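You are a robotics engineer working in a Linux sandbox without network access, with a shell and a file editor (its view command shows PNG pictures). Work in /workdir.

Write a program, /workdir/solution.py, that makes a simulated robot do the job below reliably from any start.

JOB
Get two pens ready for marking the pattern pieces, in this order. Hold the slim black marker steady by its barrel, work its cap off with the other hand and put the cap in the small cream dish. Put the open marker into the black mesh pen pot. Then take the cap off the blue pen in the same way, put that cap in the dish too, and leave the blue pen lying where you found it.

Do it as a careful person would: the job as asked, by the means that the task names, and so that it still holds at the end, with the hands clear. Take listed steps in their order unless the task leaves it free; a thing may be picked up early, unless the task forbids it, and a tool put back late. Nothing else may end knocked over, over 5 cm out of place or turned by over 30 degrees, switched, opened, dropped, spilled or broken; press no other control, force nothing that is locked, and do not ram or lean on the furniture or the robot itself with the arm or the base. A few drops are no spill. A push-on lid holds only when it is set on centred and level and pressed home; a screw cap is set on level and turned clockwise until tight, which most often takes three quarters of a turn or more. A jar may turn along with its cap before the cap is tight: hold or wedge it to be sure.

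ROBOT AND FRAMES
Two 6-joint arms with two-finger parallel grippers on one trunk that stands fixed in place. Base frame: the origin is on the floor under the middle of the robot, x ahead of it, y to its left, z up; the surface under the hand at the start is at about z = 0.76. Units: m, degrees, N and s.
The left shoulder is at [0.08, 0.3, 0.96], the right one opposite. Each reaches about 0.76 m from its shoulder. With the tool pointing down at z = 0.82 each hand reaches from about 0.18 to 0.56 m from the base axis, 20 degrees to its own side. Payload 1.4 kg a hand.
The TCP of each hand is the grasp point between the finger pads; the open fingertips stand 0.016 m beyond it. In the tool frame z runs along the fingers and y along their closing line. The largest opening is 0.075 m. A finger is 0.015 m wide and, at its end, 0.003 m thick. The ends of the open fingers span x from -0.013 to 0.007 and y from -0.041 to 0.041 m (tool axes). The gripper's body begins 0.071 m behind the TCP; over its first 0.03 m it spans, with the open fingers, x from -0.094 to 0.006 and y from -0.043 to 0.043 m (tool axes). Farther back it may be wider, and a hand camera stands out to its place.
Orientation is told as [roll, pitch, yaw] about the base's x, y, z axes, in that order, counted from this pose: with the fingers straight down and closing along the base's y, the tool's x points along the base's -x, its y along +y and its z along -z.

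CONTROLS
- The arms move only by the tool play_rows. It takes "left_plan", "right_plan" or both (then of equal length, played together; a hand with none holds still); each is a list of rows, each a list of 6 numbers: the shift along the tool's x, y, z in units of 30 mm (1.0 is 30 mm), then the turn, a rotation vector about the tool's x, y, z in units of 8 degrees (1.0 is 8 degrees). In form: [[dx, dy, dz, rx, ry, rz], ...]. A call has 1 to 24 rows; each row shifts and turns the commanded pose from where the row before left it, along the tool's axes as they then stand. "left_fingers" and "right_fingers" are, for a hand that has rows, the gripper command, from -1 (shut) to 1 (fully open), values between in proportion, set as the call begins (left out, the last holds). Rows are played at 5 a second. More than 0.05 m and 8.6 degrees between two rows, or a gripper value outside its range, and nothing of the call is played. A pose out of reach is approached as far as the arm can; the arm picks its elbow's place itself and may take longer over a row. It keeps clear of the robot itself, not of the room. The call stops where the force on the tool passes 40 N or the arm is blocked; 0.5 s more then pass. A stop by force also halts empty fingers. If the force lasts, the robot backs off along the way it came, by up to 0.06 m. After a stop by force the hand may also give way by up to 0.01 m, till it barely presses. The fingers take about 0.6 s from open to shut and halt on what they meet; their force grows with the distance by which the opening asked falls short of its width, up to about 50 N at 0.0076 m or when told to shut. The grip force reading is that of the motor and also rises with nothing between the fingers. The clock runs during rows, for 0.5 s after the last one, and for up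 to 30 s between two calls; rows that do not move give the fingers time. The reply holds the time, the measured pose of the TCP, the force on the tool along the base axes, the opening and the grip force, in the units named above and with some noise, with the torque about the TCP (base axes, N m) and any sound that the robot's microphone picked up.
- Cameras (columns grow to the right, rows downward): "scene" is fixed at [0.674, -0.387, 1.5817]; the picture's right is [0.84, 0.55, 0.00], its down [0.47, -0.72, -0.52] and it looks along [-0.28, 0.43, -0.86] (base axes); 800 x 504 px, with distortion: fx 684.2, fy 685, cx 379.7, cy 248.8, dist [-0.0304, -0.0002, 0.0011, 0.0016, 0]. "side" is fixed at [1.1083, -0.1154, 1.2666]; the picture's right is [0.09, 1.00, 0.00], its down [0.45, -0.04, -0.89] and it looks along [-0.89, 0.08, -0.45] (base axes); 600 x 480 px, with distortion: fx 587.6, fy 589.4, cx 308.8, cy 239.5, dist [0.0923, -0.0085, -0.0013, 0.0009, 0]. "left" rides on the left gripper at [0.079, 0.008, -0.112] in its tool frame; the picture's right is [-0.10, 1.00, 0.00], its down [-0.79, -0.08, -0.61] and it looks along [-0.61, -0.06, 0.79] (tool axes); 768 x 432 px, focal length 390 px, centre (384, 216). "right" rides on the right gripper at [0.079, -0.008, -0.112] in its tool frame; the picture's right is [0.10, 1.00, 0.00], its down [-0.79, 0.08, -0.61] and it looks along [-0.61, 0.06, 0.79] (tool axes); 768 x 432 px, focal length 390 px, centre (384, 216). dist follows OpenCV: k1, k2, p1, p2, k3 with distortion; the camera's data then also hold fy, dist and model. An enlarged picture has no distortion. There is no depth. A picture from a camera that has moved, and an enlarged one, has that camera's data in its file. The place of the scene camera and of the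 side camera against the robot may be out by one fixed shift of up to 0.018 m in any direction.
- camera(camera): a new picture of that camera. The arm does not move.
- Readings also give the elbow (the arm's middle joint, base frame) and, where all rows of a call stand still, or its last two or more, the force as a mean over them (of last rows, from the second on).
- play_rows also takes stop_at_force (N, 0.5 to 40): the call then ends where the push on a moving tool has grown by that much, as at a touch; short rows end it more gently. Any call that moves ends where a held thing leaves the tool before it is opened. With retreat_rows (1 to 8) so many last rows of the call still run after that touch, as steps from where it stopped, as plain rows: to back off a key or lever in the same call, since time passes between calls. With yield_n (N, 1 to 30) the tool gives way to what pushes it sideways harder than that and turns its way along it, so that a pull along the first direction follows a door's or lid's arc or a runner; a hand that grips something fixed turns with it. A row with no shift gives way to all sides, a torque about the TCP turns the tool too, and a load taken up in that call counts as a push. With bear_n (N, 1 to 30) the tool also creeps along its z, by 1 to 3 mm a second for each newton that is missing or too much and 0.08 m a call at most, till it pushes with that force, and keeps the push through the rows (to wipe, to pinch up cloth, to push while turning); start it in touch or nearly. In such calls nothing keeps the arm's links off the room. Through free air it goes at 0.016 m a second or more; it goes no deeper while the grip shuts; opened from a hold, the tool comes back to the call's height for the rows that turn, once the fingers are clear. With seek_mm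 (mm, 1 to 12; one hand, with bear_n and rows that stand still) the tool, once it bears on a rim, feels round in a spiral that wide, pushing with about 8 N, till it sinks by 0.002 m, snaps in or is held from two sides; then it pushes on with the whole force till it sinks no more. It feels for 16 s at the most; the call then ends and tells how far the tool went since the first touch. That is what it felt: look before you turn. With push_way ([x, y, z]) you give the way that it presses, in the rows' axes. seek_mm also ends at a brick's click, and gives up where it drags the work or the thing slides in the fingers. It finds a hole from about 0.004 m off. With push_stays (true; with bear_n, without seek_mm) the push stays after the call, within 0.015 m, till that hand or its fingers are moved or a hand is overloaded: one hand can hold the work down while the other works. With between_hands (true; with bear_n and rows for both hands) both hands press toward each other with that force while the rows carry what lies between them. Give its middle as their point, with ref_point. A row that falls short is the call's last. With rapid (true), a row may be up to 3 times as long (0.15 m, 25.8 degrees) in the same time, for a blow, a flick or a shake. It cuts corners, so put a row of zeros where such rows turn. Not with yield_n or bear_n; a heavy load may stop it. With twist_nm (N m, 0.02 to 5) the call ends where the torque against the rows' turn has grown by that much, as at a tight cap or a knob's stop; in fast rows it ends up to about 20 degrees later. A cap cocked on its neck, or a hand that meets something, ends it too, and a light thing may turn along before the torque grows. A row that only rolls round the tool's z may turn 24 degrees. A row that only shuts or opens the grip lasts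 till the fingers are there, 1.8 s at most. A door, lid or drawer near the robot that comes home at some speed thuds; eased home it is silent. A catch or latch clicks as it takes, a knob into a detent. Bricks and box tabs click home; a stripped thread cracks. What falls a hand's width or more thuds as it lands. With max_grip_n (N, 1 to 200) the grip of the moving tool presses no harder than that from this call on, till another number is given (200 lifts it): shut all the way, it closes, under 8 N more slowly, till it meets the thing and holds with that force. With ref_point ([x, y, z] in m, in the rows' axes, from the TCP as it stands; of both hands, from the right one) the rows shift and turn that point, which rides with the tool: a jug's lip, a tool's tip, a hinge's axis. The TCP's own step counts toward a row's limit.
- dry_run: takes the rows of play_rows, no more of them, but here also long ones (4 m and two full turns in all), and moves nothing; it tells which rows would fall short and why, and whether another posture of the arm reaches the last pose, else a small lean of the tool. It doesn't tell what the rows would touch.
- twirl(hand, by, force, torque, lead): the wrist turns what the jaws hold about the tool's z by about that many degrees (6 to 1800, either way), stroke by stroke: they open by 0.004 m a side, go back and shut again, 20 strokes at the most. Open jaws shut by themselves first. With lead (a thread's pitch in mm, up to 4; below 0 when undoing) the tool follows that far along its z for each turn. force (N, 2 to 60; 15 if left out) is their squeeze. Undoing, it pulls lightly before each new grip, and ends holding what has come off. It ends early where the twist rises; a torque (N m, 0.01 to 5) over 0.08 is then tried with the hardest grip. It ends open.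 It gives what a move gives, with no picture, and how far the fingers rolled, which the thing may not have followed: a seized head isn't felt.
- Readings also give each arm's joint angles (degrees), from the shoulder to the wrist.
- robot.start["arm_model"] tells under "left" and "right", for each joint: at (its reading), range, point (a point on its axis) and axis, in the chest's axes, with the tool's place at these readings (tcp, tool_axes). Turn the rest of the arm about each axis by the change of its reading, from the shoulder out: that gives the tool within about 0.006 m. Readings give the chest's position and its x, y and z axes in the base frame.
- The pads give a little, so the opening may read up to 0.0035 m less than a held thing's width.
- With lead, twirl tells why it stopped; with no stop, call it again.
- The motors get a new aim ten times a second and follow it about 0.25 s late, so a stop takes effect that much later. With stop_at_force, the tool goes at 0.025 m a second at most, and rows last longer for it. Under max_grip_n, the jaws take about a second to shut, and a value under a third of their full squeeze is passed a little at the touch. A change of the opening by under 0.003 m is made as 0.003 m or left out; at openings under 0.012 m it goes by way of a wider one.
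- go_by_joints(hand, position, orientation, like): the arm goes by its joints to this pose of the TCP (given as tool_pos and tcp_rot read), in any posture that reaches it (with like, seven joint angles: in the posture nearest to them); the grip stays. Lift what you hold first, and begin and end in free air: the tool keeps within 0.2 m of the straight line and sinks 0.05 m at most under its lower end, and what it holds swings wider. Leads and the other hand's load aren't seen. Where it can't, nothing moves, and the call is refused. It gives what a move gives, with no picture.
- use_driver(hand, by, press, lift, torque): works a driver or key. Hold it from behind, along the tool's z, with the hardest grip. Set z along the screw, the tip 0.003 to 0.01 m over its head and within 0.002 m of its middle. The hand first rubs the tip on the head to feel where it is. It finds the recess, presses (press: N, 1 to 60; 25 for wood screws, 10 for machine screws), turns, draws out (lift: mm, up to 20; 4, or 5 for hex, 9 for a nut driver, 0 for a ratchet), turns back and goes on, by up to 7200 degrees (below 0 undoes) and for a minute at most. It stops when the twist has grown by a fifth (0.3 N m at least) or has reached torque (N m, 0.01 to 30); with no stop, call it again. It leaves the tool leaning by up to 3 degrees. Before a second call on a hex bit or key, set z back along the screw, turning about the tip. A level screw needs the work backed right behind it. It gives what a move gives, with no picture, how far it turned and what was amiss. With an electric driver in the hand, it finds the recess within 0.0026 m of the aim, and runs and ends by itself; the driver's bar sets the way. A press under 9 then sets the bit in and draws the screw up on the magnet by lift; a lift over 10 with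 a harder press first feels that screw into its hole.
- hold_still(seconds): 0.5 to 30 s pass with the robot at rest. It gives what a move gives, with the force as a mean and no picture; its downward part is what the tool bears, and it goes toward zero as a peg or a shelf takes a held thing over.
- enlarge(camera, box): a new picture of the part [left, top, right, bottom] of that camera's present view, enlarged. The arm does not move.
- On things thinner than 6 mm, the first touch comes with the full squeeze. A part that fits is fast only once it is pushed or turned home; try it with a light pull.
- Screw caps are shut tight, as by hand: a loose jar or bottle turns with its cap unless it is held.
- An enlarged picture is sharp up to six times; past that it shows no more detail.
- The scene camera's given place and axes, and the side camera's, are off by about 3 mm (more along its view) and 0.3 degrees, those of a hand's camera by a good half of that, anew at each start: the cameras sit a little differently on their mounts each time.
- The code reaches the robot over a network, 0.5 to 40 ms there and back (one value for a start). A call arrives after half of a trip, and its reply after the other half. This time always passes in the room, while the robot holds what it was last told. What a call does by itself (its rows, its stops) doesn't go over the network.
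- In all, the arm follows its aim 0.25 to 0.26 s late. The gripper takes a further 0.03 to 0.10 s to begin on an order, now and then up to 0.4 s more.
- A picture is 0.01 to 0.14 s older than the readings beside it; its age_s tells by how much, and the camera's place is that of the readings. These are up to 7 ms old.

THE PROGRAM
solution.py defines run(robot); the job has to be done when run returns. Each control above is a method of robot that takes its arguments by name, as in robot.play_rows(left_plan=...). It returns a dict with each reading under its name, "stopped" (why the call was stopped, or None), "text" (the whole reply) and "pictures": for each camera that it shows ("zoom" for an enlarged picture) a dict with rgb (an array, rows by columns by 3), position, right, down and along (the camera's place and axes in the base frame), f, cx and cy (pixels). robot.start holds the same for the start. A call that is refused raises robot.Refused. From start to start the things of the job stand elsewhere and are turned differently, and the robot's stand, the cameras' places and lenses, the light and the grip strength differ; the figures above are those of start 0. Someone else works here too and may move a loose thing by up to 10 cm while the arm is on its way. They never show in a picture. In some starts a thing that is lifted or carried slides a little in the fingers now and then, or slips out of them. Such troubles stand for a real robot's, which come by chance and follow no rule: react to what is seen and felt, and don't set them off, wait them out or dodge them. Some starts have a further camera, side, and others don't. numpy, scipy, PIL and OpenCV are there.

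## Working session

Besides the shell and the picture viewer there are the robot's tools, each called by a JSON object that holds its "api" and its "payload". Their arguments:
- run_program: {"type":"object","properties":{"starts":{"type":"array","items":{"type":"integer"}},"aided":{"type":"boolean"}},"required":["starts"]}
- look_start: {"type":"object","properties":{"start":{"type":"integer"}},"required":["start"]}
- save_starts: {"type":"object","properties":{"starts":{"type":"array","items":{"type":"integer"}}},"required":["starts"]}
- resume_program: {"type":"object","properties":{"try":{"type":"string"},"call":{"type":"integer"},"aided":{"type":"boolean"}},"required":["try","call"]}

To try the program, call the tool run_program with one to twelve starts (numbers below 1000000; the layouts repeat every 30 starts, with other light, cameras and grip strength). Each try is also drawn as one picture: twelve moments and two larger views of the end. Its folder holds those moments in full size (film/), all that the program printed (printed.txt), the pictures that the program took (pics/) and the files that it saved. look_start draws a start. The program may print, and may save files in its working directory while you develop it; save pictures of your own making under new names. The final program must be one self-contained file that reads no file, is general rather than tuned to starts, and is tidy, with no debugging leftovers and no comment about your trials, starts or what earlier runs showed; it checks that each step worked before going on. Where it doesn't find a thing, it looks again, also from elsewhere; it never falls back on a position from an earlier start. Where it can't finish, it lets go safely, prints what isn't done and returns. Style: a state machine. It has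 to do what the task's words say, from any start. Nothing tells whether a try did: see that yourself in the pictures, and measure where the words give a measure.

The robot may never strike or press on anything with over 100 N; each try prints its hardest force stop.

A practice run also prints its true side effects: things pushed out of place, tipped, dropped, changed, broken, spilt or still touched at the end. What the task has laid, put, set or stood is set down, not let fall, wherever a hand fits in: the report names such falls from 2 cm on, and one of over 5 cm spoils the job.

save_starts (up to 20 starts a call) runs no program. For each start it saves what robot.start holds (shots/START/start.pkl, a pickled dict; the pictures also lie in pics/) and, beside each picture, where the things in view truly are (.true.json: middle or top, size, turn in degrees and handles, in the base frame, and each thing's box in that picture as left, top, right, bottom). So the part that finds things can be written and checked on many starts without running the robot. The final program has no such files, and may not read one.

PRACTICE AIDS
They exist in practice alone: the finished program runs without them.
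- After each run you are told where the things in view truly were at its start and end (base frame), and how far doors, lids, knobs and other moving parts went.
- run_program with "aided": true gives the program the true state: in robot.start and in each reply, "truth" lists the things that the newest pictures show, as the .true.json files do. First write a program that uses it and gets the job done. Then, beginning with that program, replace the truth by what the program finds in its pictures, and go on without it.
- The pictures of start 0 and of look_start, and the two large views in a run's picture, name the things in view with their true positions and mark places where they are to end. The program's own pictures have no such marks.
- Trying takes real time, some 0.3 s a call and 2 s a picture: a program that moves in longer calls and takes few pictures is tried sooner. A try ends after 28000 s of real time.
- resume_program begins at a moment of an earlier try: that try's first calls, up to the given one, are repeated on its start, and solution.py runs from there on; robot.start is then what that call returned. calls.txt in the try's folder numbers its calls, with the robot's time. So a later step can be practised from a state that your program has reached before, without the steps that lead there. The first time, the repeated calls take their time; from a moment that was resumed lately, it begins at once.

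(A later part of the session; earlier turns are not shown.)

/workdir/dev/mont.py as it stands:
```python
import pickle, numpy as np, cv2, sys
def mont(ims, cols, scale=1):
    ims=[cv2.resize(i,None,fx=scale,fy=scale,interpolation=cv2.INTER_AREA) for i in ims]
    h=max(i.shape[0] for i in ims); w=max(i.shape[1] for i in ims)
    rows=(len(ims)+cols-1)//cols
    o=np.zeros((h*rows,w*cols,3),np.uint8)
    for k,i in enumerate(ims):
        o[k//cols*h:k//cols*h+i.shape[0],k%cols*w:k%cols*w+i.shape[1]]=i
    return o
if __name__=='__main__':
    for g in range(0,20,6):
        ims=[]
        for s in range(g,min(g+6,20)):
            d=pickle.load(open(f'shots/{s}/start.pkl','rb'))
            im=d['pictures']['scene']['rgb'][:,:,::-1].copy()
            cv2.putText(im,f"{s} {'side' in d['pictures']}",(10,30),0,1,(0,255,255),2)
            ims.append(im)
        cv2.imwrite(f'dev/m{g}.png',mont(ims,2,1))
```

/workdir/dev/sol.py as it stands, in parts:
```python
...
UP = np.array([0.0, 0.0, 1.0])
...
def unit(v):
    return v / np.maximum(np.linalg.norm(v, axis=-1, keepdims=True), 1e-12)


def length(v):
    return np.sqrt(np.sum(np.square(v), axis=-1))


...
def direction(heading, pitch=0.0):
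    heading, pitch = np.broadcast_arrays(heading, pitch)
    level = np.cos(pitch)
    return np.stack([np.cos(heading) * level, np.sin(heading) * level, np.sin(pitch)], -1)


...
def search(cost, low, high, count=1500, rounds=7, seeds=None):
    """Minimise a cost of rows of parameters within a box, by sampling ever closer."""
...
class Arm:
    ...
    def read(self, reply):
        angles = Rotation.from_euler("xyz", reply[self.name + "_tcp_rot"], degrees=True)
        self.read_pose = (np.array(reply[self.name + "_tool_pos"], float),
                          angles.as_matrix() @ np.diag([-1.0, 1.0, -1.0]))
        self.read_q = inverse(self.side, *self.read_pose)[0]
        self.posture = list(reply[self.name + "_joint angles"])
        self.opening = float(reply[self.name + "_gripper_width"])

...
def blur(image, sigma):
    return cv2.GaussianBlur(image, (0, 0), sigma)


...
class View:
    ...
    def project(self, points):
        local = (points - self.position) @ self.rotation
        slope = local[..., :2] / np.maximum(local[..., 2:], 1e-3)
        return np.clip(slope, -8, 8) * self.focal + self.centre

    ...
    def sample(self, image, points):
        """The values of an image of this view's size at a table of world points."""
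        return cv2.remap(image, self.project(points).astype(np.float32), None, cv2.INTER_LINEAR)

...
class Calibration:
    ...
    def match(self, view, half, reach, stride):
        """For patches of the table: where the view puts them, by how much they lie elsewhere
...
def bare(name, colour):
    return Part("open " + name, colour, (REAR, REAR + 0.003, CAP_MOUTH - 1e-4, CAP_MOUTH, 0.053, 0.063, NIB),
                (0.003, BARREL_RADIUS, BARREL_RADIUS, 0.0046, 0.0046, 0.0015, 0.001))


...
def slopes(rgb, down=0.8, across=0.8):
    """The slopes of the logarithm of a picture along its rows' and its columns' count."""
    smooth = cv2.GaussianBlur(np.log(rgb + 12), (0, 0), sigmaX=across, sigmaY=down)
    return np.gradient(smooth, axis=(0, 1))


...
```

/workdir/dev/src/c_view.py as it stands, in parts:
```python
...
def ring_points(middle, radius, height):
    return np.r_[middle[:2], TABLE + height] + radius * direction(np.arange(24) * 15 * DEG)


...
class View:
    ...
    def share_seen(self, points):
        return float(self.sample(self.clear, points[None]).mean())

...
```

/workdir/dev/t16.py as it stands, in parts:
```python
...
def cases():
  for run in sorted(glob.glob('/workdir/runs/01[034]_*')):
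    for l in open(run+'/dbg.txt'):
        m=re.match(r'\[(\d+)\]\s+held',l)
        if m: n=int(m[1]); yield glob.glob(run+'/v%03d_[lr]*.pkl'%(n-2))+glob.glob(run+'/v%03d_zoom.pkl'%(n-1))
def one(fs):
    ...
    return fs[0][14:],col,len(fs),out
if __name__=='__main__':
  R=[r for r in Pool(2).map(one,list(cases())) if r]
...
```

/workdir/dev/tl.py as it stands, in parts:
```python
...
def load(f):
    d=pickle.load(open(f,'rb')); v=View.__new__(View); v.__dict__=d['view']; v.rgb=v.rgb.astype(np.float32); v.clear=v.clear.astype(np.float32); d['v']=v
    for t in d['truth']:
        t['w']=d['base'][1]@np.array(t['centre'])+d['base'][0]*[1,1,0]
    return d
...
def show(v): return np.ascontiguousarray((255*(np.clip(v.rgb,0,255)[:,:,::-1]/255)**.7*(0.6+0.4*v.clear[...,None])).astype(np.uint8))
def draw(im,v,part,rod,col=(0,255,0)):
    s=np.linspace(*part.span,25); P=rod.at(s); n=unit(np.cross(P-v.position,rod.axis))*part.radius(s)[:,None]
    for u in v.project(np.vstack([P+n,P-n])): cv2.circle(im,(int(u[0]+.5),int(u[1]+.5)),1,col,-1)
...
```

```bash
cd /workdir/dev; python sm.py 16 | grep -v "grip \|find red\|again red" | awk '/#####/{n=0} {n++; if(n<42) print}' | cut -c1-150
```

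```text
##### 016_start34
  FETCH_PEN [66] shut left 0.022 tips 2.6 shift [ 0.1 -0.2 -0.1]
  FETCH_PEN [67] PRINT Setback in FETCH_PEN: the fingers missed the black marker
  FETCH_PEN [100] shut left 0.0116 tips 2.6 shift [1.3 0.2 0. ]
  JOIN_HANDS [110] learn right change [-3.3 1.4 -2. ] resid [ 0.3 -0.3 0.1]
  POT_BARREL [143] PRINT inject ['POT_BARREL', 'open black marker', 0, 0.85, 'drop'] [0.4315, -0.1163, 1.0123]
  POT_BARREL [143] PRINT heard thud, thud
  POT_BARREL [143] STOP stopped: the held thing left the tool 0.0216 0.0
  POT_BARREL [144] PRINT Setback in POT_BARREL: a move ended early: stopped: the held thing left the tool
  FETCH_BARR [152] in pot 0.51
  FETCH_BARR [157] in pot 0.23
  FETCH_BARR [163] in pot 0.32
  FETCH_BARR [165] find open black marker 0.95 [20.6 7.8 27.4]
  FETCH_BARR [170] find open black marker 0.96 [20.5 6.5 27.4]
  FETCH_BARR [173] find open black marker 0.88 [-12.8 8.1 27.4]
  FETCH_BARR [174] find open black marker 0.92 [21. 4.5 27.4]
  FETCH_BARR [178] find open black marker 0.90 [ 9.6 -20.2 27.4]
  FETCH_BARR [179] find open black marker 0.91 [20.8 6.5 27.4]
  FETCH_BARR [183] find open black marker 0.83 [-113.3 157.2 27.4]
  FETCH_BARR [184] find open black marker 0.80 [-121.6 136.8 27.4]
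  FETCH_BARR [188] find open black marker 0.81 [-354.8 5.7 27.4]
  FETCH_BARR [189] find open black marker 0.75 [-121.8 136.8 27.4]
  FETCH_BARR [193] find open black marker 0.86 [-308. 167.7 27.4]
  FETCH_BARR [194] find open black marker 0.78 [-122.5 153.2 27.4]
  FETCH_BARR [198] find open black marker 0.75 [ 23.8 -294.1 27.4]
  FETCH_BARR [199] find open black marker 0.64 [ 32.8 -37.1 27.4]
  FETCH_BARR [203] find open black marker 0.75 [-346.3 -210.1 27.4]
  FETCH_BARR [204] find open black marker 0.76 [-229.7 -342.3 27.4]
  FETCH_BARR [204] PRINT Setback in FETCH_BARREL: the open black marker is nowhere to be seen
  FETCH_BARR [212] in pot 0.48
  FETCH_BARR [217] in pot 0.24
  FETCH_BARR [223] in pot 0.25
  FETCH_BARR [225] find open black marker 0.94 [20.3 7. 27.4]
  FETCH_BARR [230] find open black marker 0.98 [20.2 7.4 27.4]
  FETCH_BARR [233] find open black marker 0.93 [ 22.4 -35.8 27.4]
  FETCH_BARR [234] find open black marker 0.92 [20.4 7.2 27.4]
  FETCH_BARR [238] find open black marker 0.94 [ 1.8 2.5 27.4]
  FETCH_BARR [239] find open black marker 0.92 [20.6 7.4 27.4]
  FETCH_BARR [243] find open black marker 0.81 [-136.3 120. 27.4]
  FETCH_BARR [244] find open black marker 0.83 [-129. 129.5 27.4]
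  FETCH_BARR [248] find open black marker 0.82 [-290.4 3.5 27.4]
##### 016_start31
  DISH_CAP [87] PRINT inject ['DISH_CAP', "black marker's cap", 0, 0.4, 'drop'] [0.3342, -0.0048, 0.8419]
  DISH_CAP [87] PRINT heard None
  DISH_CAP [87] STOP stopped: the held thing left the tool 0.0 0.0092
  DISH_CAP [88] PRINT Setback in DISH_CAP: a move ended early: stopped: the held thing left the tool
  FETCH_CAP [95] in dish black None
  FETCH_CAP [100] in dish black None
  FETCH_CAP [102] find black marker's cap 0.84 [ -56.6 -191.7 -0.6]
  FETCH_CAP [107] find black marker's cap 0.89 [ -57.3 -188.7 -0.6]
  FETCH_CAP [110] find black marker's cap 0.81 [ 54.5 -190.1 -0.6]
  FETCH_CAP [111] find black marker's cap 0.86 [ -58. -167.6 -0.6]
  FETCH_CAP [114] find black marker's cap 1.19 [ -49.9 -233.2 -0.6]
  FETCH_CAP [120] PRINT Setback in FETCH_CAP: no free hand can get at the black marker's cap
  FETCH_CAP [127] in dish black None
  FETCH_CAP [132] in dish black None
  FETCH_CAP [138] in dish black None
  FETCH_BARR [183] in pot 0.48
  FETCH_BARR [188] in pot 0.31
  FETCH_BARR [194] in pot 0.36
  FETCH_BARR [196] find open black marker 0.99 [ 3.9 -0.6 2.4]
  FETCH_BARR [201] find open black marker 0.94 [ 4.2 -0.8 2.4]
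  FETCH_BARR [204] find open black marker 1.14 [-11.9 20.4 2.4]
  POT_BARREL [231] held None err [-24.8 -1.3 -7.5]
  POT_BARREL [238] held slide 8.9 pivot 3.5 err [-19.6 -0.3 -0.3]
  POT_BARREL [246] in pot 0.46
  POT_BARREL [251] in pot 0.57
  RETURN_BAR [325] PRINT inject ['RETURN_BARREL', 'open blue pen', 0, 0.5, 'drop'] [0.4383, 0.0027, 0.879]
  RETURN_BAR [325] PRINT heard None
  RETURN_BAR [325] STOP stopped: the held thing left the tool 0.0 0.0217
  RETURN_BAR [326] PRINT Setback in RETURN_BARREL: a move ended early: stopped: the held thing left the tool
  FETCH_BARR [357] unsettled right [-1.5 -2.6 0.3] tol 1.0
  CHECK_ALL [385] in pot 0.46
  CHECK_ALL [390] in pot 0.45
  CHECK_ALL [400] PRINT The job is done.
##### 016_start32
  FETCH_PEN [55] unsettled left [ 0.1 -1.3 4. ] tol 1.5
  POT_BARREL [113] PRINT inject ['POT_BARREL', 'open black marker', 0, 0.5, 'drop'] [0.4953, -0.1886, 0.9561]
  POT_BARREL [113] PRINT heard thud
  POT_BARREL [113] STOP stopped: the held thing left the tool 0.0216 0.0
  POT_BARREL [114] PRINT Setback in POT_BARREL: a move ended early: stopped: the held thing left the tool
  RECOVER [119] MOVED blue fabric pen [10. 9. 0.] -2.0
  FETCH_BARR [122] in pot 0.42
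  FETCH_BARR [127] in pot 0.22
  FETCH_BARR [133] in pot 0.37
  FETCH_BARR [135] find open black marker 0.98 [15.5 17.4 6.4]
  FETCH_BARR [140] find open black marker 1.13 [-0.8 5.8 6.4]
  FETCH_BARR [144] learn right change [0.2 0.6 0.8] resid [ 0.1 -3.1 2.9]
  FETCH_BARR [153] again blue pen [10.4 8.6]
  FETCH_BARR [159] find open black marker 0.81 [0.7 0.3 6.4]
  FETCH_BARR [159] find open black marker 0.73 [83.6 33.8 6.4]
  FETCH_BARR [159] again open black marker None
  FETCH_BARR [177] in pot 0.43
  FETCH_BARR [182] in pot 0.24
  FETCH_BARR [188] in pot 0.39
  POT_BARREL [232] in pot 0.53
  JOIN_HANDS [261] meet 15.3 [ 8. 14. 148. -40. 50. -86.] [ 431. -125. 887.] [-0.9 0. -0.4]
  JOIN_HANDS [269] learn left change [ 0.3 -0.1 0.2] resid [2.1 0.3 2.7]
  DISH_CAP [288] PRINT inject ['DISH_CAP', "blue pen's cap", 0, 0.3, 'drop'] [0.3776, -0.0971, 0.9131]
  DISH_CAP [288] PRINT heard thud
  DISH_CAP [288] STOP stopped: the held thing left the tool 0.0 0.0092
  DISH_CAP [289] PRINT Setback in DISH_CAP: a move ended early: stopped: the held thing left the tool
  FETCH_CAP [296] in dish blue None
  FETCH_CAP [301] in dish blue None
  RETURN_BAR [357] learn left change [ 0.3 0.2 -0.2] resid [0.1 2.9 1. ]
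  CHECK_ALL [372] in pot 0.49
  CHECK_ALL [377] in pot 0.54
  CHECK_ALL [381] PRINT The job is done.
##### 016_start37
  SURVEY [5] find black marker 0.98 [-6.8 15.4 -0.1]
  DISH_CAP [87] PRINT inject ['DISH_CAP', "black marker's cap", 0, 0.7, 'drop'] [0.3071, -0.0531, 0.8365]
  DISH_CAP [87] PRINT heard None
  DISH_CAP [87] STOP stopped: the held thing left the tool 0.0 0.0092
  DISH_CAP [88] PRINT Setback in DISH_CAP: a move ended early: stopped: the held thing left the tool
  POT_BARREL [102] PRINT inject ['POT_BARREL', 'open black marker', 0, 0.3, 'slide'] [0.4352, -0.2273, 0.9064]
  DISH_CAP [169] in dish black None
  DISH_CAP [169] in dish black None
  DISH_CAP [169] in dish black None
  DISH_CAP [174] unsettled left [-10.6 -7.9 -5.6] tol 3.0
  RETURN_BAR [188] PRINT inject ['RETURN_BARREL', 'open blue pen', 0, 0.3, 'slide'] [0.3796, -0.2833, 0.8605]
  CHECK_ALL [209] PRINT The job is done.
##### 016_start36
  SURVEY [18] learn left change [-1.8 -0.1 3. ] resid [-0.4 -0.2 0.3]
  FETCH_PEN [66] unsettled left [-1.5 0.1 -2. ] tol 1.0
  FETCH_PEN [68] shut left 0.0115 tips 2.9 shift [-2.3 -3.1 -0.2]
  JOIN_HANDS [72] PRINT inject ['JOIN_HANDS', 'black marker', 0, 0.5, 'slide'] [0.5091, 0.0435, 0.8605]
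  POT_BARREL [133] in pot 0.43
  POT_BARREL [138] in pot 0.41
  POT_BARREL [144] in pot 0.43
  FETCH_BARR [147] in pot 0.42
  FETCH_BARR [152] in pot 0.55
  DISH_CAP [209] in dish black [32.9 7.8]
  RETURN_BAR [228] PRINT inject ['RETURN_BARREL', 'open blue pen', 0, 0.9, 'drop'] [0.5593, -0.1145, 0.8242]
  RETURN_BAR [228] PRINT heard None
  RETURN_BAR [228] STOP stopped: the held thing left the tool 0.0218 0.0
  RETURN_BAR [229] PRINT Setback in RETURN_BARREL: a move ended early: stopped: the held thing left the tool
  CHECK_ALL [240] in pot 0.43
  CHECK_ALL [245] in pot 0.51
  CHECK_ALL [251] in pot 0.40
  FETCH_BARR [257] in pot 0.46
  FETCH_BARR [262] in pot 0.45
  FETCH_BARR [268] in pot 0.48
  FETCH_BARR [270] find open black marker 0.77 [ 60. 111.4 54.4]
  FETCH_BARR [275] find open black marker 0.67 [284.1 237.8 54.4]
  FETCH_BARR [278] find open black marker 0.80 [-154.9 -178.7 54.4]
  FETCH_BARR [279] find open black marker 0.82 [-112.6 178.4 54.4]
  FETCH_BARR [283] find open black marker 0.78 [ 69.8 121.8 54.4]
  FETCH_BARR [284] find open black marker 0.89 [-17.4 157. 54.4]
  FETCH_BARR [288] find open black marker 0.89 [ 85.9 162.4 54.4]
  FETCH_BARR [289] find open black marker 0.83 [ 84.9 156.5 54.4]
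  FETCH_BARR [293] find open black marker 0.66 [ 247.3 -205.1 54.4]
  FETCH_BARR [294] find open black marker 1.16 [ 102.2 -355.6 54.4]
  FETCH_BARR [298] learn left failed
  FETCH_BARR [300] find open black marker 0.81 [ 54.9 -488.7 54.4]
  FETCH_BARR [300] find open black marker 0.75 [ 103.1 -368.1 54.4]
  FETCH_BARR [300] again open black marker None
  FETCH_BARR [305] learn left failed
  FETCH_BARR [307] find open black marker 0.70 [ 143.3 -480.7 54.4]
  FETCH_BARR [307] find open black marker 1.05 [ 73.6 -398.7 54.4]
  FETCH_BARR [307] again open black marker [28.6 43.1]
  FETCH_BARR [307] PRINT Setback in FETCH_BARREL: the open black marker lies otherwise than before
  FETCH_BARR [315] in pot 0.43
##### 016_start41
  JOIN_HANDS [66] PRINT inject ['JOIN_HANDS', 'black marker', 0, 0.9, 'drop'] [0.3892, -0.0549, 0.8756]
  JOIN_HANDS [66] PRINT heard thud, thud
  JOIN_HANDS [66] STOP stopped: the held thing left the tool 0.0 0.0303
  JOIN_HANDS [67] PRINT Setback in JOIN_HANDS: a move ended early: stopped: the held thing left the tool
  POT_BARREL [147] held slide 5.7 pivot 0.9 err [7.2 1.4 1.7]
  POT_BARREL [149] PRINT inject ['POT_BARREL', 'open black marker', 0, 0.7, 'drop'] [0.5234, -0.1338, 0.9437]
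  POT_BARREL [149] PRINT heard thud
  POT_BARREL [149] STOP stopped: the held thing left the tool 0.0216 0.0
  POT_BARREL [150] PRINT Setback in POT_BARREL: a move ended early: stopped: the held thing left the tool
  FETCH_BARR [158] in pot 0.41
  FETCH_BARR [163] in pot 0.32
  FETCH_BARR [169] in pot 0.27
  FETCH_BARR [177] find open black marker 0.94 [-62.5 44.4 -0.6]
  FETCH_BARR [177] find open black marker 0.77 [-68.7 44.2 -0.6]
  FETCH_BARR [177] again open black marker None
  FETCH_BARR [211] in pot 0.39
  FETCH_BARR [216] in pot 0.33
  FETCH_BARR [222] in pot 0.31
  FETCH_BARR [224] find open black marker 1.09 [ 0.6 -0.1 -0.6]
  FETCH_BARR [235] find open black marker 1.01 [ 1.4 -0.2 -0.6]
  POT_BARREL [265] held slide -0.3 pivot -13.2 err [ 0.8 -1.2 1.7]
  POT_BARREL [282] in pot 0.59
  JOIN_HANDS [318] held slide 0.7 pivot -11.3 err [-0.2 -3.2 4.6]
  JOIN_HANDS [328] unsettled left [ 0.2 -2.2 3.3] tol 1.5
  CHECK_ALL [379] in pot 0.59
  CHECK_ALL [382] PRINT The job is done.
##### 016_start35
  SURVEY [5] find black marker 1.03 [-2.7 5.2 -0.1]
  SURVEY [18] learn left change [ 0.5 -1.6 1.2] resid [-0.2 -0.4 0.8]
  FETCH_PEN [54] unsettled left [ 2.6 -0.8 3.6] tol 1.5
  JOIN_HANDS [73] learn right change [ 1.9 -1.2 0.7] resid [ 0.5 -0.1 -0.1]
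  DISH_CAP [87] PRINT inject ['DISH_CAP', "black marker's cap", 0, 0.1, 'drop'] [0.332, -0.1141, 0.8535]
  DISH_CAP [87] PRINT heard None
  DISH_CAP [87] STOP stopped: the held thing left the tool 0.0 0.0093
  DISH_CAP [88] PRINT Setback in DISH_CAP: a move ended early: stopped: the held thing left the tool
  FETCH_CAP [95] in dish black None
  FETCH_CAP [100] in dish black None
  FETCH_CAP [107] MOVED button dish [38. 70. 0.] 5.0
  FETCH_CAP [119] again black marker's cap [-10.3 -9. ]
  FETCH_CAP [119] PRINT Setback in FETCH_CAP: the black marker's cap lies otherwise than before
  FETCH_CAP [127] in dish black None
  FETCH_CAP [132] in dish black None
  FETCH_CAP [140] again black marker's cap [-5.1 2.9]
  FETCH_CAP [154] find black marker's cap 1.07 [-5.8 2.7 -0.6]
  FETCH_CAP [154] again black marker's cap [ 5.8 -3.1]
  POT_BARREL [183] held slide 5.1 pivot -0.1 err [ 4.5 -0.3 2.2]
  FETCH_PEN [206] learn left failed
  JOIN_HANDS [227] held None err [ 5.1 -0.5 -3.9]
  JOIN_HANDS [228] PRINT inject ['JOIN_HANDS', 'blue pen', 0, 0.5, 'slide'] [0.4262, -0.1546, 0.8302]
  CHECK_ALL [293] PRINT The job is done.
##### 016_start40
  POT_BARREL [111] PRINT inject ['POT_BARREL', 'open black marker', 0, 0.2, 'drop'] [0.4886, 0.1902, 0.8974]
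  POT_BARREL [111] PRINT heard thud
  POT_BARREL [111] STOP stopped: the held thing left the tool 0.0 0.0217
  POT_BARREL [112] PRINT Setback in POT_BARREL: a move ended early: stopped: the held thing left the tool
  FETCH_BARR [120] in pot 0.35
  FETCH_BARR [125] in pot 0.28
  FETCH_BARR [131] in pot 0.27
  FETCH_BARR [144] MOVED pattern marker [-92. -28. 0.] 0.0
  FETCH_BARR [146] find open black marker 1.27 [-215.4 4.3 -0.6]
  FETCH_BARR [146] again open black marker [123.7 -34.6]
  FETCH_BARR [146] PRINT Setback in FETCH_BARREL: the open black marker lies otherwise than before
  FETCH_BARR [154] in pot 0.32
  FETCH_BARR [159] in pot 0.26
  FETCH_BARR [165] in pot 0.25
  POT_BARREL [195] STOP ['right hand out of reach, approached as far as the arm can: row 17 (row 17: the arm would meet the other arm; short by 0.007 
  POT_BARREL [196] PRINT Setback in POT_BARREL: a move ended early: a pose is out of reach
  POT_BARREL [229] in pot 0.57
  JOIN_HANDS [259] PRINT inject ['JOIN_HANDS', 'blue pen', 0, 0.2, 'drop'] [0.506, -0.1425, 0.8995]
  JOIN_HANDS [259] PRINT heard thud, thud
  JOIN_HANDS [259] STOP stopped: the held thing left the tool 0.0344 0.0
  JOIN_HANDS [260] PRINT Setback in JOIN_HANDS: a move ended early: stopped: the held thing left the tool
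  JOIN_HANDS [291] STOP stopped in row 7 (right hand): the held thing left the tool; the commanded pose is now the measured one thud 0.0223 0.0
  JOIN_HANDS [292] PRINT Setback in JOIN_HANDS: a move ended early: stopped in row 7 (right hand): the held thing left the tool; the commanded pose is
  DISH_CAP [353] learn left change [-0.3 1.8 -1.6] resid [-0. 1. -0.4]
  RETURN_BAR [367] learn left change [3.4 1. 1.5] resid [1.8 0.7 1.9]
  CHECK_ALL [393] PRINT The job is done.
```

```bash
cd /workdir/dev; cat > t18.py <<'E'
from tl import *
import sol,re,sys
def cases(pat='01[0-9]_*'):
  for run in sorted(glob.glob('/workdir/runs/'+pat)):
    try: L=open(run+'/dbg.txt').read().split('\n')
    except: continue
    for l in L:
        m=re.match(r'\[(\d+)\]\s+in pot (\S+)',l)
        if m:
            n=int(m[1]); fs=glob.glob(run+'/v%03d_[lr]*.pkl'%(n-2))+glob.glob(run+'/v%03d_zoom.pkl'%(n-1))
            if fs: yield fs[0],float(m[2])
def label(d):
    T=[t['w'] for t in d['truth'] if t['name']=='pattern marker']
    return bool(T) and T[0][2]>.81 and length((T[0]-d['pot'])[:2])<.04
def crop(d,size=190):
    v=d['v']; c=v.project(d['pot']+.07*UP); r=.095*v.focal/length(d['pot']+.07*UP-v.position)
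    M=np.array([[size/2/r,0,size/2-c[0]*size/2/r],[0,size/2/r,size/2-c[1]*size/2/r]])
    im=show(v)
    if r>size/2: im=cv2.GaussianBlur(im,(0,0),.4*r/(size/2))
    return cv2.warpAffine(im,M,(size,size))
if __name__=='__main__':
    ims=[]
    for f,s in cases('016_start3[126]'):
        d=load(f)
        if label(d) and len(ims)<18:
            im=crop(d,250); cv2.putText(im,'%s %.2f'%(f[23:-4],s),(2,15),0,.5,(0,255,255),1); ims.append(im)
    cv2.imwrite('v.png',mont(ims,6,1))
E
python t18.py
```

```text
(no output)
```

View /workdir/dev/v.png

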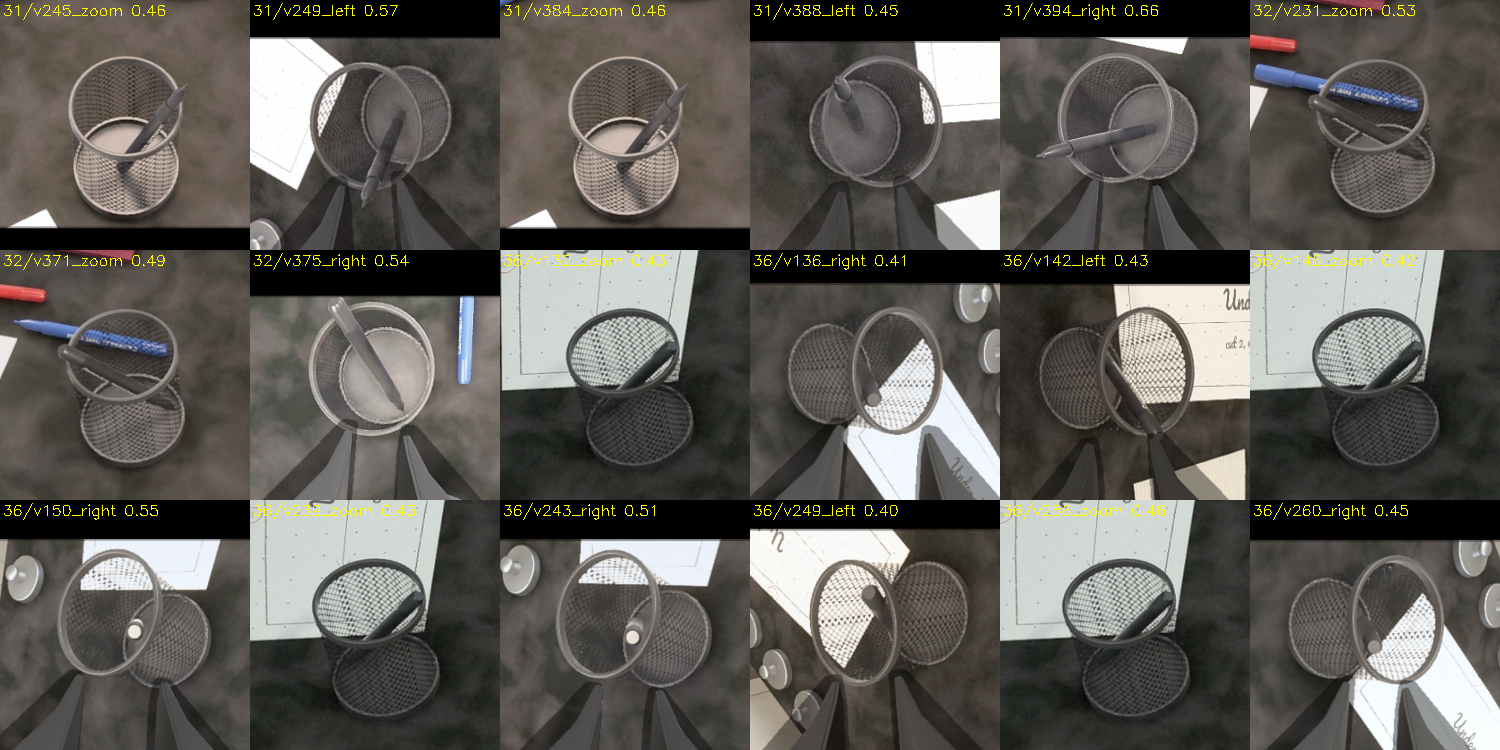

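```bash
cd /workdir/dev; cat src/c_view.py; cat > t19.py <<'E'
from t18 import *
out=[]
seen=set()
def small(d,f,lab,s):
    v=d['v']; c=v.project(d['pot']+.07*UP); r=.15*v.focal/length(d['pot']+.07*UP-v.position)
    out.append((f,lab,s))
for f,s in cases('01[0-6]_*'):
    d=load(f); small(d,f,label(d),s)
rng=np.random.default_rng(0)
for run in sorted(glob.glob('/workdir/runs/01[046]_*')):
    fs=sorted(glob.glob(run+'/v0[3-9]*_zoom.pkl')); n=0
    for f in rng.permutation(fs):
        d=load(f)
        if d['pot'] is not None and not label(d) and d['v'].share_seen(ring_points(d['pot'],.06,.12))>.9: small(d,f,False,-1); n+=1
        if n==2: break
pickle.dump(out,open('potcases.pkl','wb')); print(len(out),sum(o[1] for o in out))
E
python t19.py
```

```text
# ---------------------------------------------------------------------------- pictures

def blur(image, sigma):
    return cv2.GaussianBlur(image, (0, 0), sigma)


def masked_blur(image, mask, sigma):
    return blur(image * mask, sigma) / (blur(mask, sigma) + 1e-4)


def ring_points(middle, radius, height):
    return np.r_[middle[:2], TABLE + height] + radius * direction(np.arange(24) * 15 * DEG)


def plane_grid(middle, half, step, height=TABLE):
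    """Points on a level square; rows run along x and columns along y."""
    ticks = np.arange(-round(half / step), round(half / step) + 1) * step
    x, y = np.meshgrid(middle[0] + ticks, middle[1] + ticks, indexing="ij")
    return np.stack([x, y, np.full_like(x, height)], -1)


class View:
    """A picture without distortion, its camera's pose, and the pixels that show the room."""

    def __init__(self, picture):
        self.rgb = np.asarray(picture["rgb"], np.float32)
        self.position = np.array(picture["position"], float)
        axes = np.array([picture["right"], picture["down"], picture["along"]], float).T
        self.rotation = Rotation.from_matrix(axes).as_matrix()
        self.focal = float(picture["f"])
        self.centre = np.array([picture["cx"], picture["cy"]], float) - 0.5
        self.size = np.array(self.rgb.shape[1::-1])
        self.clear = np.pad(np.ones(self.size[::-1] - 4, np.float32), 2)

    def project(self, points):
        local = (points - self.position) @ self.rotation
        slope = local[..., :2] / np.maximum(local[..., 2:], 1e-3)
        return np.clip(slope, -8, 8) * self.focal + self.centre

    def ground(self, pixels, height=TABLE):
        """Where the rays through pixels meet a level plane."""
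        slope = (np.asarray(pixels) - self.centre) / self.focal
        rays = slope @ self.rotation.T[:2] + self.rotation[:, 2]
        return self.position + rays * (height - self.position[2]) / rays[..., 2:]

    def sample(self, image, points):
        """The values of an image of this view's size at a table of world points."""
        return cv2.remap(image, self.project(points).astype(np.float32), None, cv2.INTER_LINEAR)

    def share_seen(self, points):
        return float(self.sample(self.clear, points[None]).mean())

    def duplicate(self):
        view = copy.copy(self)
        view.clear = self.clear.copy()
        return view

    def hide_hull(self, points, border=7):
        if ((points - self.position) @ self.rotation[:, 2]).min() > 0.005:
            hull = cv2.convexHull(self.project(points).astype(np.int32))
            cv2.fillConvexPoly(self.clear, hull, 0)
            cv2.polylines(self.clear, [hull], True, 0, border)

    def hide_balls(self, centres, radii):
        angles = np.linspace(0, 2 * np.pi, 12, endpoint=False)[:, None]
        for centre, radius in zip(centres, radii):
            ray = unit(centre - self.position)
            across = unit(np.cross(ray, self.rotation[:, 1]))
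            ring = np.cos(angles) * across + np.sin(angles) * np.cross(ray, across)
            self.hide_hull(centre + radius * ring)

    def flat(self, grid):
        """The picture laid onto a grid of world points, and the mask of what it shows there."""
        middle = grid[grid.shape[0] // 2, grid.shape[1] // 2]
        cell = length(grid[1, 0] - grid[0, 0]) * self.focal / length(middle - self.position)
        smooth = blur(self.rgb, np.clip(0.4 * cell, 0.3, 1.5))
        return self.sample(smooth, grid), (self.sample(self.clear, grid) > 0.99).astype(np.float32)


def stitch(whole, tiles):
    """One view with twice the detail of the picture `whole`, from enlarged parts of it."""
    base = cv2.resize(np.asarray(whole["rgb"], np.float32), None, fx=2, fy=2)
    view = View(dict(whole, rgb=base, f=2 * whole["f"], cx=2 * whole["cx"], cy=2 * whole["cy"]))
    total, weights = np.zeros_like(base), np.zeros(base.shape[:2], np.float32)
    for tile in map(View, tiles):
        scale = view.focal / tile.focal
        warp = np.c_[scale * np.eye(2), view.centre - scale * tile.centre]
        feather = cv2.distanceTransform(tile.clear.astype(np.uint8), cv2.DIST_L2, 3)
        rgb, weight = (cv2.warpAffine(a, warp, tuple(view.size)) for a in (tile.rgb, feather))
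        gain = np.median((base[weight > 0] + 1) / (rgb[weight > 0] + 1), axis=0)
        total += rgb * gain * weight[..., None]
        weights += weight
    view.rgb = np.where(weights[..., None] > 0, total / np.maximum(weights, 1e-6)[..., None], base)
    view.clear *= weights > 0
    return view
192 91
```

```bash
cd /workdir/dev; cat > t20.py <<'E'
from t18 import *
from multiprocessing import Pool
def score2(view,pot,we=1,ws=1,sig=.0007,full=.05):
    scale=view.focal/length(pot+POT_HEIGHT*UP-view.position)
    down,right=slopes(view.rgb,*[max(.6,.0003*scale)]*2)
    tensor=blur(np.dstack([(a*b).sum(-1) for a,b in((right,right),(down,down),(right,down))]),sig*scale)
    layers=np.dstack([tensor,view.clear])
    quiet=np.median(tensor[...,:2])+1e-6
    def cost(rows):
        heading,swing,out=rows.T
        foot=pot+POT_FLOOR*UP-out[:,None]*direction(heading+swing)
        axis=unit(pot+POT_HEIGHT*UP+(POT_RADIUS-.008)*direction(heading)-foot)[:,None]
        points=foot[:,None]+np.linspace(.03,NIB-REAR-.004,24)[:,None]*axis
        rays=unit(view.position-points)
        side=np.cross(rays,axis)
        at_rim=points+rays*np.maximum(0,TABLE+POT_HEIGHT-points[...,2:])/rays[...,2:]
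        direct=(length((at_rim-pot)[...,:2])<POT_RADIUS-.004)|(points[...,2]>TABLE+POT_HEIGHT)
        x,y=np.moveaxis(unit(view.project(points+.001*axis)-view.project(points)),-1,0)
        al,ac,cl=[],[],[]
        for o in (-.009,-.0056,-.0025,.0025,.0056,.009):
            xx,yy,xy,c=np.moveaxis(view.sample(layers,points+o*unit(side)),-1,0)
            a=xx*x*x+yy*y*y+2*xy*x*y; al.append(a+quiet); ac.append(xx+yy-a); cl.append(c)
        inner=(al[2]+al[3])/2
        sm=sum(np.clip(np.log(al[i]/inner)/2,-1,1) for i in(0,5))/2
        ed=sum(ac[i]/(ac[i]+10*inner) for i in(1,4))/2
        w=direct*np.min(cl,0)*length(side)*.0044
        return -(w*(we*ed+ws*sm)).sum(1)/np.maximum(w.sum(1),full)
    return -search(cost,[-np.pi,-.7,-.02],[np.pi,.7,.039],6000)[1]
V=[dict(),dict(we=0),dict(ws=0),dict(ws=.4),dict(ws=.4,full=.035),dict(ws=.4,full=.07)]
def one(c):
    d=load(c[0]); return [c[2]]+[score2(d['v'],d['pot'],**k) for k in V]
if __name__=='__main__':
    C=pickle.load(open('potcases.pkl','rb')); t=time.time(); S=np.array(Pool(2).map(one,C)); print(time.time()-t)
    pickle.dump(S,open('potS.pkl','wb'))
    lab=np.array([c[1] for c in C]); z=np.array(['zoom' in c[0] for c in C]); np.set_printoptions(precision=2)
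    for i in range(S.shape[1]):
        for m in (z,~z): print(i,'pos',np.percentile(S[lab&m,i],[0,5,10,25,50]),'neg',np.sort(S[~lab&m,i])[-4:],np.median(S[~lab&m,i]).round(2))
E
python t20.py
```

```text
238.72383952140808
0 pos [0.42 0.42 0.43 0.52 0.59] neg [0.48 0.51 0.52 0.52] -1.0
0 pos [0.4  0.41 0.43 0.43 0.45] neg [0.36 0.37 0.39 0.4 ] 0.27
1 pos [0.39 0.64 0.67 0.93 1.33] neg [1.01 1.02 1.06 1.07] 0.54
1 pos [0.39 0.4  0.43 0.45 0.76] neg [0.46 0.51 0.52 0.69] 0.22
2 pos [0.29 0.3  0.34 0.48 0.64] neg [0.64 0.65 0.66 0.66] 0.38
2 pos [0.23 0.28 0.3  0.34 0.44] neg [0.33 0.34 0.35 0.45] 0.17
3 pos [0.36 0.39 0.46 0.53 0.73] neg [0.44 0.47 0.5  0.51] 0.29
3 pos [0.24 0.25 0.26 0.36 0.48] neg [0.28 0.29 0.3  0.38] 0.12
4 pos [0.28 0.47 0.53 0.65 0.97] neg [0.68 0.69 0.69 0.7 ] 0.33
4 pos [0.25 0.27 0.27 0.36 0.57] neg [0.32 0.34 0.34 0.43] 0.14
5 pos [0.4  0.55 0.59 0.76 0.98] neg [0.9  0.91 0.97 1.  ] 0.47
5 pos [0.26 0.28 0.28 0.38 0.58] neg [0.44 0.45 0.49 0.61] 0.16
6 pos [0.21 0.42 0.47 0.59 0.71] neg [0.49 0.49 0.49 0.5 ] 0.29
6 pos [0.23 0.24 0.24 0.28 0.46] neg [0.24 0.24 0.26 0.4 ] 0.12
```

```bash
cd /workdir/dev; cat > t21.py <<'E'
from t18 import *
import sys
C=pickle.load(open('potcases.pkl','rb')); S=pickle.load(open('potS.pkl','rb'))[:,int(sys.argv[1])]
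ims=[]
for want,order in((False,np.argsort(-S)),(True,np.argsort(S))):
    seen=set()
    for i in order:
        f=C[i][0]; key=(f.split('/')[-2],'zoom' in f)
        if C[i][1]==want and key not in seen and len(seen)<6:
            seen.add(key); im=crop(load(f),250); cv2.putText(im,'%s %.2f'%(f[15:-4].replace('start',''),S[i]),(2,15),0,.5,(0,255,255),1); ims.append(im)
cv2.imwrite('v.png',mont(ims,6,1))
E
python t21.py 4
```

```text
(no output)
```

View /workdir/dev/v.png

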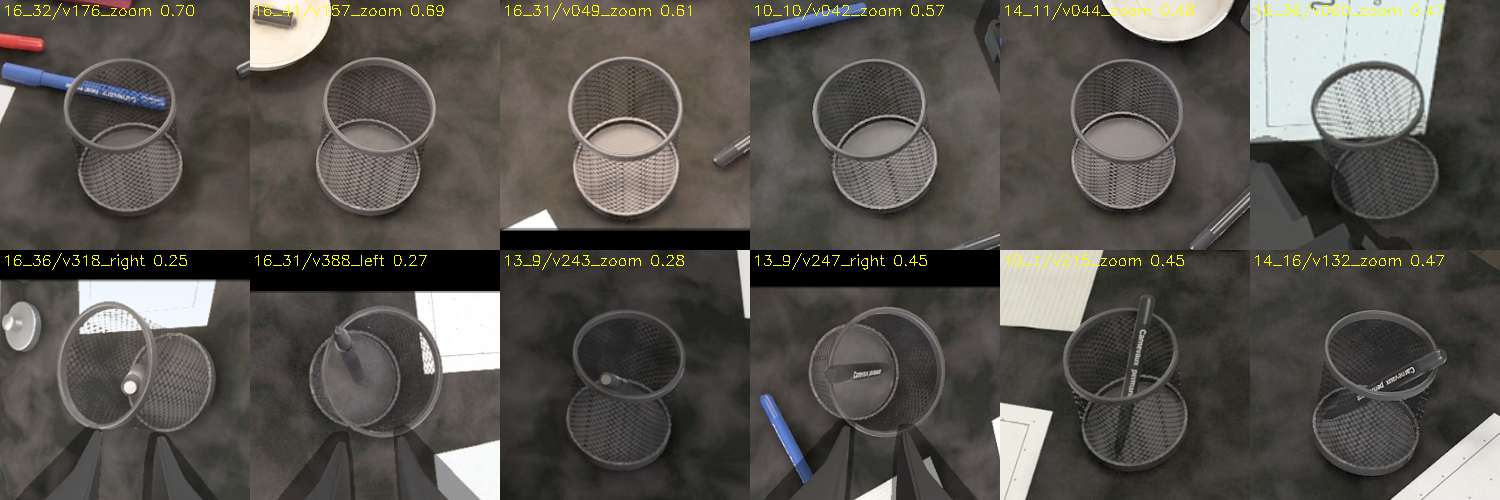

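```bash
cd /workdir/dev; cat > t20.py <<'E'
from t18 import *
from multiprocessing import Pool
def score2(view,pot,ws=0,sig=.0007,full=.07,k=10,hide=.005):
    scale=view.focal/length(pot+POT_HEIGHT*UP-view.position)
    down,right=slopes(view.rgb,*[max(.6,.0003*scale)]*2)
    tensor=blur(np.dstack([(a*b).sum(-1) for a,b in((right,right),(down,down),(right,down))]),sig*scale)
    clear=view.clear.copy()
    if hide: cv2.polylines(clear,[view.project(ring_points(pot,POT_RADIUS-.002,h)).round().astype(np.int32) for h in(.005,POT_HEIGHT-.002)],True,0,int(hide*scale))
    layers=np.dstack([tensor,clear])
    quiet=np.median(tensor[...,:2])+1e-6
    def cost(rows):
        heading,swing,out=rows.T
        foot=pot+POT_FLOOR*UP-out[:,None]*direction(heading+swing)
        axis=unit(pot+POT_HEIGHT*UP+(POT_RADIUS-.008)*direction(heading)-foot)[:,None]
        points=foot[:,None]+np.linspace(.03,NIB-REAR-.004,24)[:,None]*axis
        rays=unit(view.position-points)
        side=np.cross(rays,axis)
        at_rim=points+rays*np.maximum(0,TABLE+POT_HEIGHT-points[...,2:])/rays[...,2:]
        direct=(length((at_rim-pot)[...,:2])<POT_RADIUS-.004)|(points[...,2]>TABLE+POT_HEIGHT)
        x,y=np.moveaxis(unit(view.project(points+.001*axis)-view.project(points)),-1,0)
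        al,ac,cl=[],[],[]
        for o in (-.009,-.0056,-.0025,.0025,.0056,.009):
            xx,yy,xy,c=np.moveaxis(view.sample(layers,points+o*unit(side)),-1,0)
            a=xx*x*x+yy*y*y+2*xy*x*y; al.append(a+quiet); ac.append(xx+yy-a); cl.append(c)
        inner=np.minimum(al[2],al[3])
        sm=np.clip(np.log(np.minimum(al[0],al[5])/inner)/2-.15,0,1)
        ed=sum(ac[i]/(ac[i]+k*np.minimum(al[i],(al[2]+al[3])/2)) for i in(1,4))/2
        w=direct*np.min(cl,0)*length(side)*.0044
        return -(w*(ed+ws*sm)).sum(1)/np.maximum(w.sum(1),full)
    return -search(cost,[-np.pi,-.7,-.02],[np.pi,.7,.039],6000)[1]
V=[dict(),dict(full=.04),dict(ws=.5),dict(ws=.5,full=.04),dict(ws=.5,full=.04,k=20),dict(ws=.5,full=.03,k=20,sig=.001)]
def one(c):
    d=load(c[0]); return [c[2]]+[score2(d['v'],d['pot'],**k) for k in V]
if __name__=='__main__':
    C=pickle.load(open('potcases.pkl','rb')); t=time.time(); S=np.array(Pool(2).map(one,C)); print(time.time()-t)
    pickle.dump(S,open('potS.pkl','wb'))
    lab=np.array([c[1] for c in C]); z=np.array(['zoom' in c[0] for c in C]); np.set_printoptions(precision=2)
    for i in range(1,S.shape[1]):
        for m in (z,~z): print(i,'pos',np.percentile(S[lab&m,i],[0,5,10,25,50]),'neg',np.sort(S[~lab&m,i])[-4:],np.median(S[~lab&m,i]).round(2))
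E
python t20.py; python t21.py 5
```

```text
238.92468810081482
1 pos [0.1  0.13 0.17 0.24 0.34] neg [0.23 0.23 0.23 0.24] 0.13
1 pos [0.15 0.16 0.16 0.21 0.31] neg [0.13 0.13 0.21 0.39] 0.07
2 pos [0.16 0.21 0.29 0.33 0.55] neg [0.3  0.31 0.33 0.34] 0.18
2 pos [0.18 0.19 0.2  0.31 0.41] neg [0.19 0.23 0.34 0.47] 0.1
3 pos [0.16 0.21 0.27 0.4  0.53] neg [0.29 0.3  0.36 0.37] 0.2
3 pos [0.22 0.27 0.28 0.33 0.43] neg [0.18 0.19 0.22 0.5 ] 0.1
4 pos [0.24 0.3  0.47 0.6  0.82] neg [0.41 0.43 0.46 0.47] 0.25
4 pos [0.31 0.34 0.34 0.41 0.56] neg [0.28 0.31 0.34 0.6 ] 0.15
5 pos [0.2  0.23 0.38 0.52 0.72] neg [0.35 0.35 0.35 0.4 ] 0.2
5 pos [0.25 0.28 0.3  0.34 0.45] neg [0.2  0.24 0.27 0.54] 0.11
6 pos [0.17 0.22 0.47 0.55 0.73] neg [0.33 0.33 0.33 0.34] 0.18
6 pos [0.19 0.23 0.25 0.3  0.44] neg [0.21 0.21 0.28 0.54] 0.12
```

View /workdir/dev/v.png

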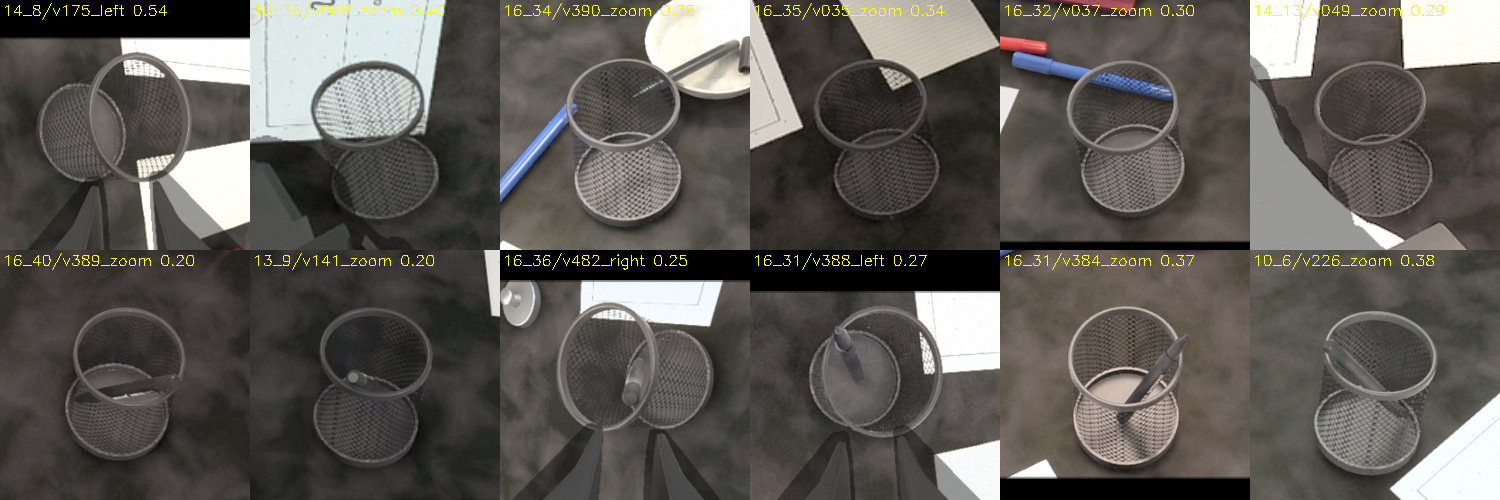

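```bash
cd /workdir/dev; cat > t20.py <<'E'
from t18 import *
from multiprocessing import Pool
def stripe_gauge(view, pot,e0,k):
    scale = view.focal / length(pot + POT_HEIGHT * UP - view.position)
    down, right = slopes(view.rgb, *[max(0.6, 0.0003 * scale)] * 2)
    tensor = blur(np.dstack([(right * right).sum(-1), (down * down).sum(-1), (right * down).sum(-1)]), 0.001 * scale)
    quiet = np.median(tensor[..., :2]) + 1e-6
    rings = [view.project(ring_points(pot, POT_RADIUS - 0.002, height)) for height in (0.005, POT_HEIGHT - 0.002)]
    clear = cv2.polylines(view.clear.copy(), np.round(rings).astype(np.int32), True, 0, int(0.005 * scale) + 1)
    layers = np.dstack([tensor, clear])

    def gauge(foot, axis):
        points = foot[:, None] + np.arange(0.03, NIB - REAR, 0.005)[:, None] * axis[:, None]
        rays = unit(view.position - points)
        side = np.cross(rays, axis[:, None])
        depth = TABLE + POT_HEIGHT - points[..., 2]
        at_rim = points + rays * (depth / rays[..., 2])[..., None]
        open_to_view = (depth < 0) | (length((at_rim - pot)[..., :2]) < POT_RADIUS - 0.004)
        x, y = np.moveaxis(unit(view.project(points + 0.001 * axis[:, None]) - view.project(points)), -1, 0)
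        offsets = np.outer([0.0025, BARREL_RADIUS, 0.009], [-1, 1])
        samples = [[view.sample(layers, points + offset * unit(side)) for offset in pair] for pair in offsets]
        xx, yy, xy, seen = np.moveaxis(samples, -1, 0)
        inside, edge, flank = quiet + xx * x * x + yy * y * y + 2 * xy * x * y
        across = xx[1] + yy[1] + quiet - edge
        outline = (across / (across + k * np.minimum(edge, inside.mean(0)))).mean(0)
        stripe = np.clip(np.log(flank.min(0) / inside.min(0)) / 4 - 0.08, 0, 0.5)
        return (0.005 * length(side) * open_to_view * seen.min((0, 1)) * (outline + stripe - e0)).sum(-1)
    return gauge
def score2(views,pot,e0=.2,k=20):
    gauges=[stripe_gauge(v,pot,e0,k) for v in views]
    def cost(rows):
        heading,swing,out=rows.T
        foot=pot+POT_FLOOR*UP-out[:,None]*direction(heading+swing)
        axis=unit(pot+POT_HEIGHT*UP+(POT_RADIUS-.008)*direction(heading)-foot)
        return -sum(g(foot,axis) for g in gauges)
    return -1000*search(cost,[-np.pi,-.7,-.02],[np.pi,.7,.039],6000)[1]
V=[dict(),dict(e0=.1),dict(e0=.3),dict(e0=.2,k=10)]
def one(G):
    D=[load(c[0]) for c in G]
    return [[score2([d['v'] for d in D[:n+1]],D[n]['pot'],**k) for k in V] for n in range(len(D))]
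if __name__=='__main__':
    C=pickle.load(open('potcases.pkl','rb')); G=[]
    for c in C:
        if 'zoom' in c[0]: G.append([c])
        else: G[-1].append(c)
    R=Pool(2).map(one,G); pickle.dump(np.vstack(R),open('potS.pkl','wb'))
    for i in range(len(V)):
        for n in range(3):
            P,N=(np.sort([r[n][i] for r,g in zip(R,G) if len(r)>n and g[0][1]==w]) for w in(True,False))
            print(i,n+1,'pos',P[:10],'%.1f'%np.median(P),len(P),'neg',N[-5:],len(N))
E
time python t20.py
```

```text
0 1 pos [ 1.4  1.6  2.   2.1  7.7  9.2  9.7 10.3 10.5 10.7] 20.2 62 neg [5.3 5.3 5.5 5.8 6.3] 67
0 2 pos [ 7.9  9.2 11.6 12.1 12.3 15.3 15.8 15.9 15.9 15.9] 15.9 18 neg [4.2 4.3 4.5 4.5 4.9] 17
0 3 pos [ 9.8 12.7 13.6 16.1 17.1 17.5 17.6 18.9 21.7 27.9] 17.5 11 neg [ 2.9  2.9  3.4  3.8 19. ] 17
1 1 pos [ 3.3  3.4  3.7  3.7 11.9 12.3 12.6 12.7 12.7 13.9] 24.7 62 neg [ 9.4  9.5  9.7 10.2 10.3] 67
1 2 pos [12.6 12.7 14.1 16.3 18.6 18.7 18.7 18.8 18.9 19. ] 18.9 18 neg [8.8 8.9 8.9 9.  9.1] 17
1 3 pos [18.8 19.7 21.5 22.3 22.6 22.8 23.7 29.9 33.5 34.8] 22.8 11 neg [ 7.7  7.8  8.2  8.5 24.9] 17
2 1 pos [1.4 1.4 1.5 1.8 5.9 6.6 7.1 7.3 7.6 8.1] 16.0 62 neg [2.7 2.7 3.5 4.1 4.3] 67
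2 2 pos [ 5.4  5.9  8.3  9.2  9.6  9.7 13.1 13.1 13.2 13.3] 13.2 18 neg [0.4 0.4 0.5 0.5 0.7] 17
2 3 pos [ 5.3  8.6  9.  10.2 13.3 13.6 13.7 15.  17.2 17.5] 13.6 11 neg [ 0.1  0.3  0.3  0.5 13.1] 17
3 1 pos [ 2.2  2.3  2.6  3.1 11.  12.5 12.8 13.  13.  13.3] 24.7 62 neg [7.3 7.5 7.7 8.7 9.1] 67
3 2 pos [13.2 14.  14.3 15.1 18.  19.  19.1 19.2 19.2 19.2] 19.2 18 neg [6.2 6.2 6.6 6.7 6.9] 17
3 3 pos [15.6 17.8 18.8 21.7 22.5 23.1 26.5 27.2 29.8 35.6] 23.1 11 neg [ 5.1  5.2  5.7  6.2 22.7] 17
real	3m10.490s
user	5m53.315s
sys	0m21.098s
```

```bash
cd /workdir/dev; cat > t22.py <<'E'
from t20 import *
d=load('/workdir/runs/014_start8/v175_left.pkl'); pot=d['pot']; g=stripe_gauge(d['v'],pot,.2,10)
def ra(rows):
    heading,swing,out=rows.T
    foot=pot+POT_FLOOR*UP-out[:,None]*direction(heading+swing)
    return foot,unit(pot+POT_HEIGHT*UP+(POT_RADIUS-.008)*direction(heading)-foot)
b,c=search(lambda r:-g(*ra(r)),[-np.pi,-.7,-.02],[np.pi,.7,.039],6000); print(b,c)
f,a=ra(b[None]); im=show(d['v']); draw(im,d['v'],bare('a','black'),Rod(f[0]+.0675*a[0],-a[0])); cv2.imwrite('v.png',im)
E
python t22.py
```

```text
[-1.4 -0.7 -0. ] -0.02274821032424759
```

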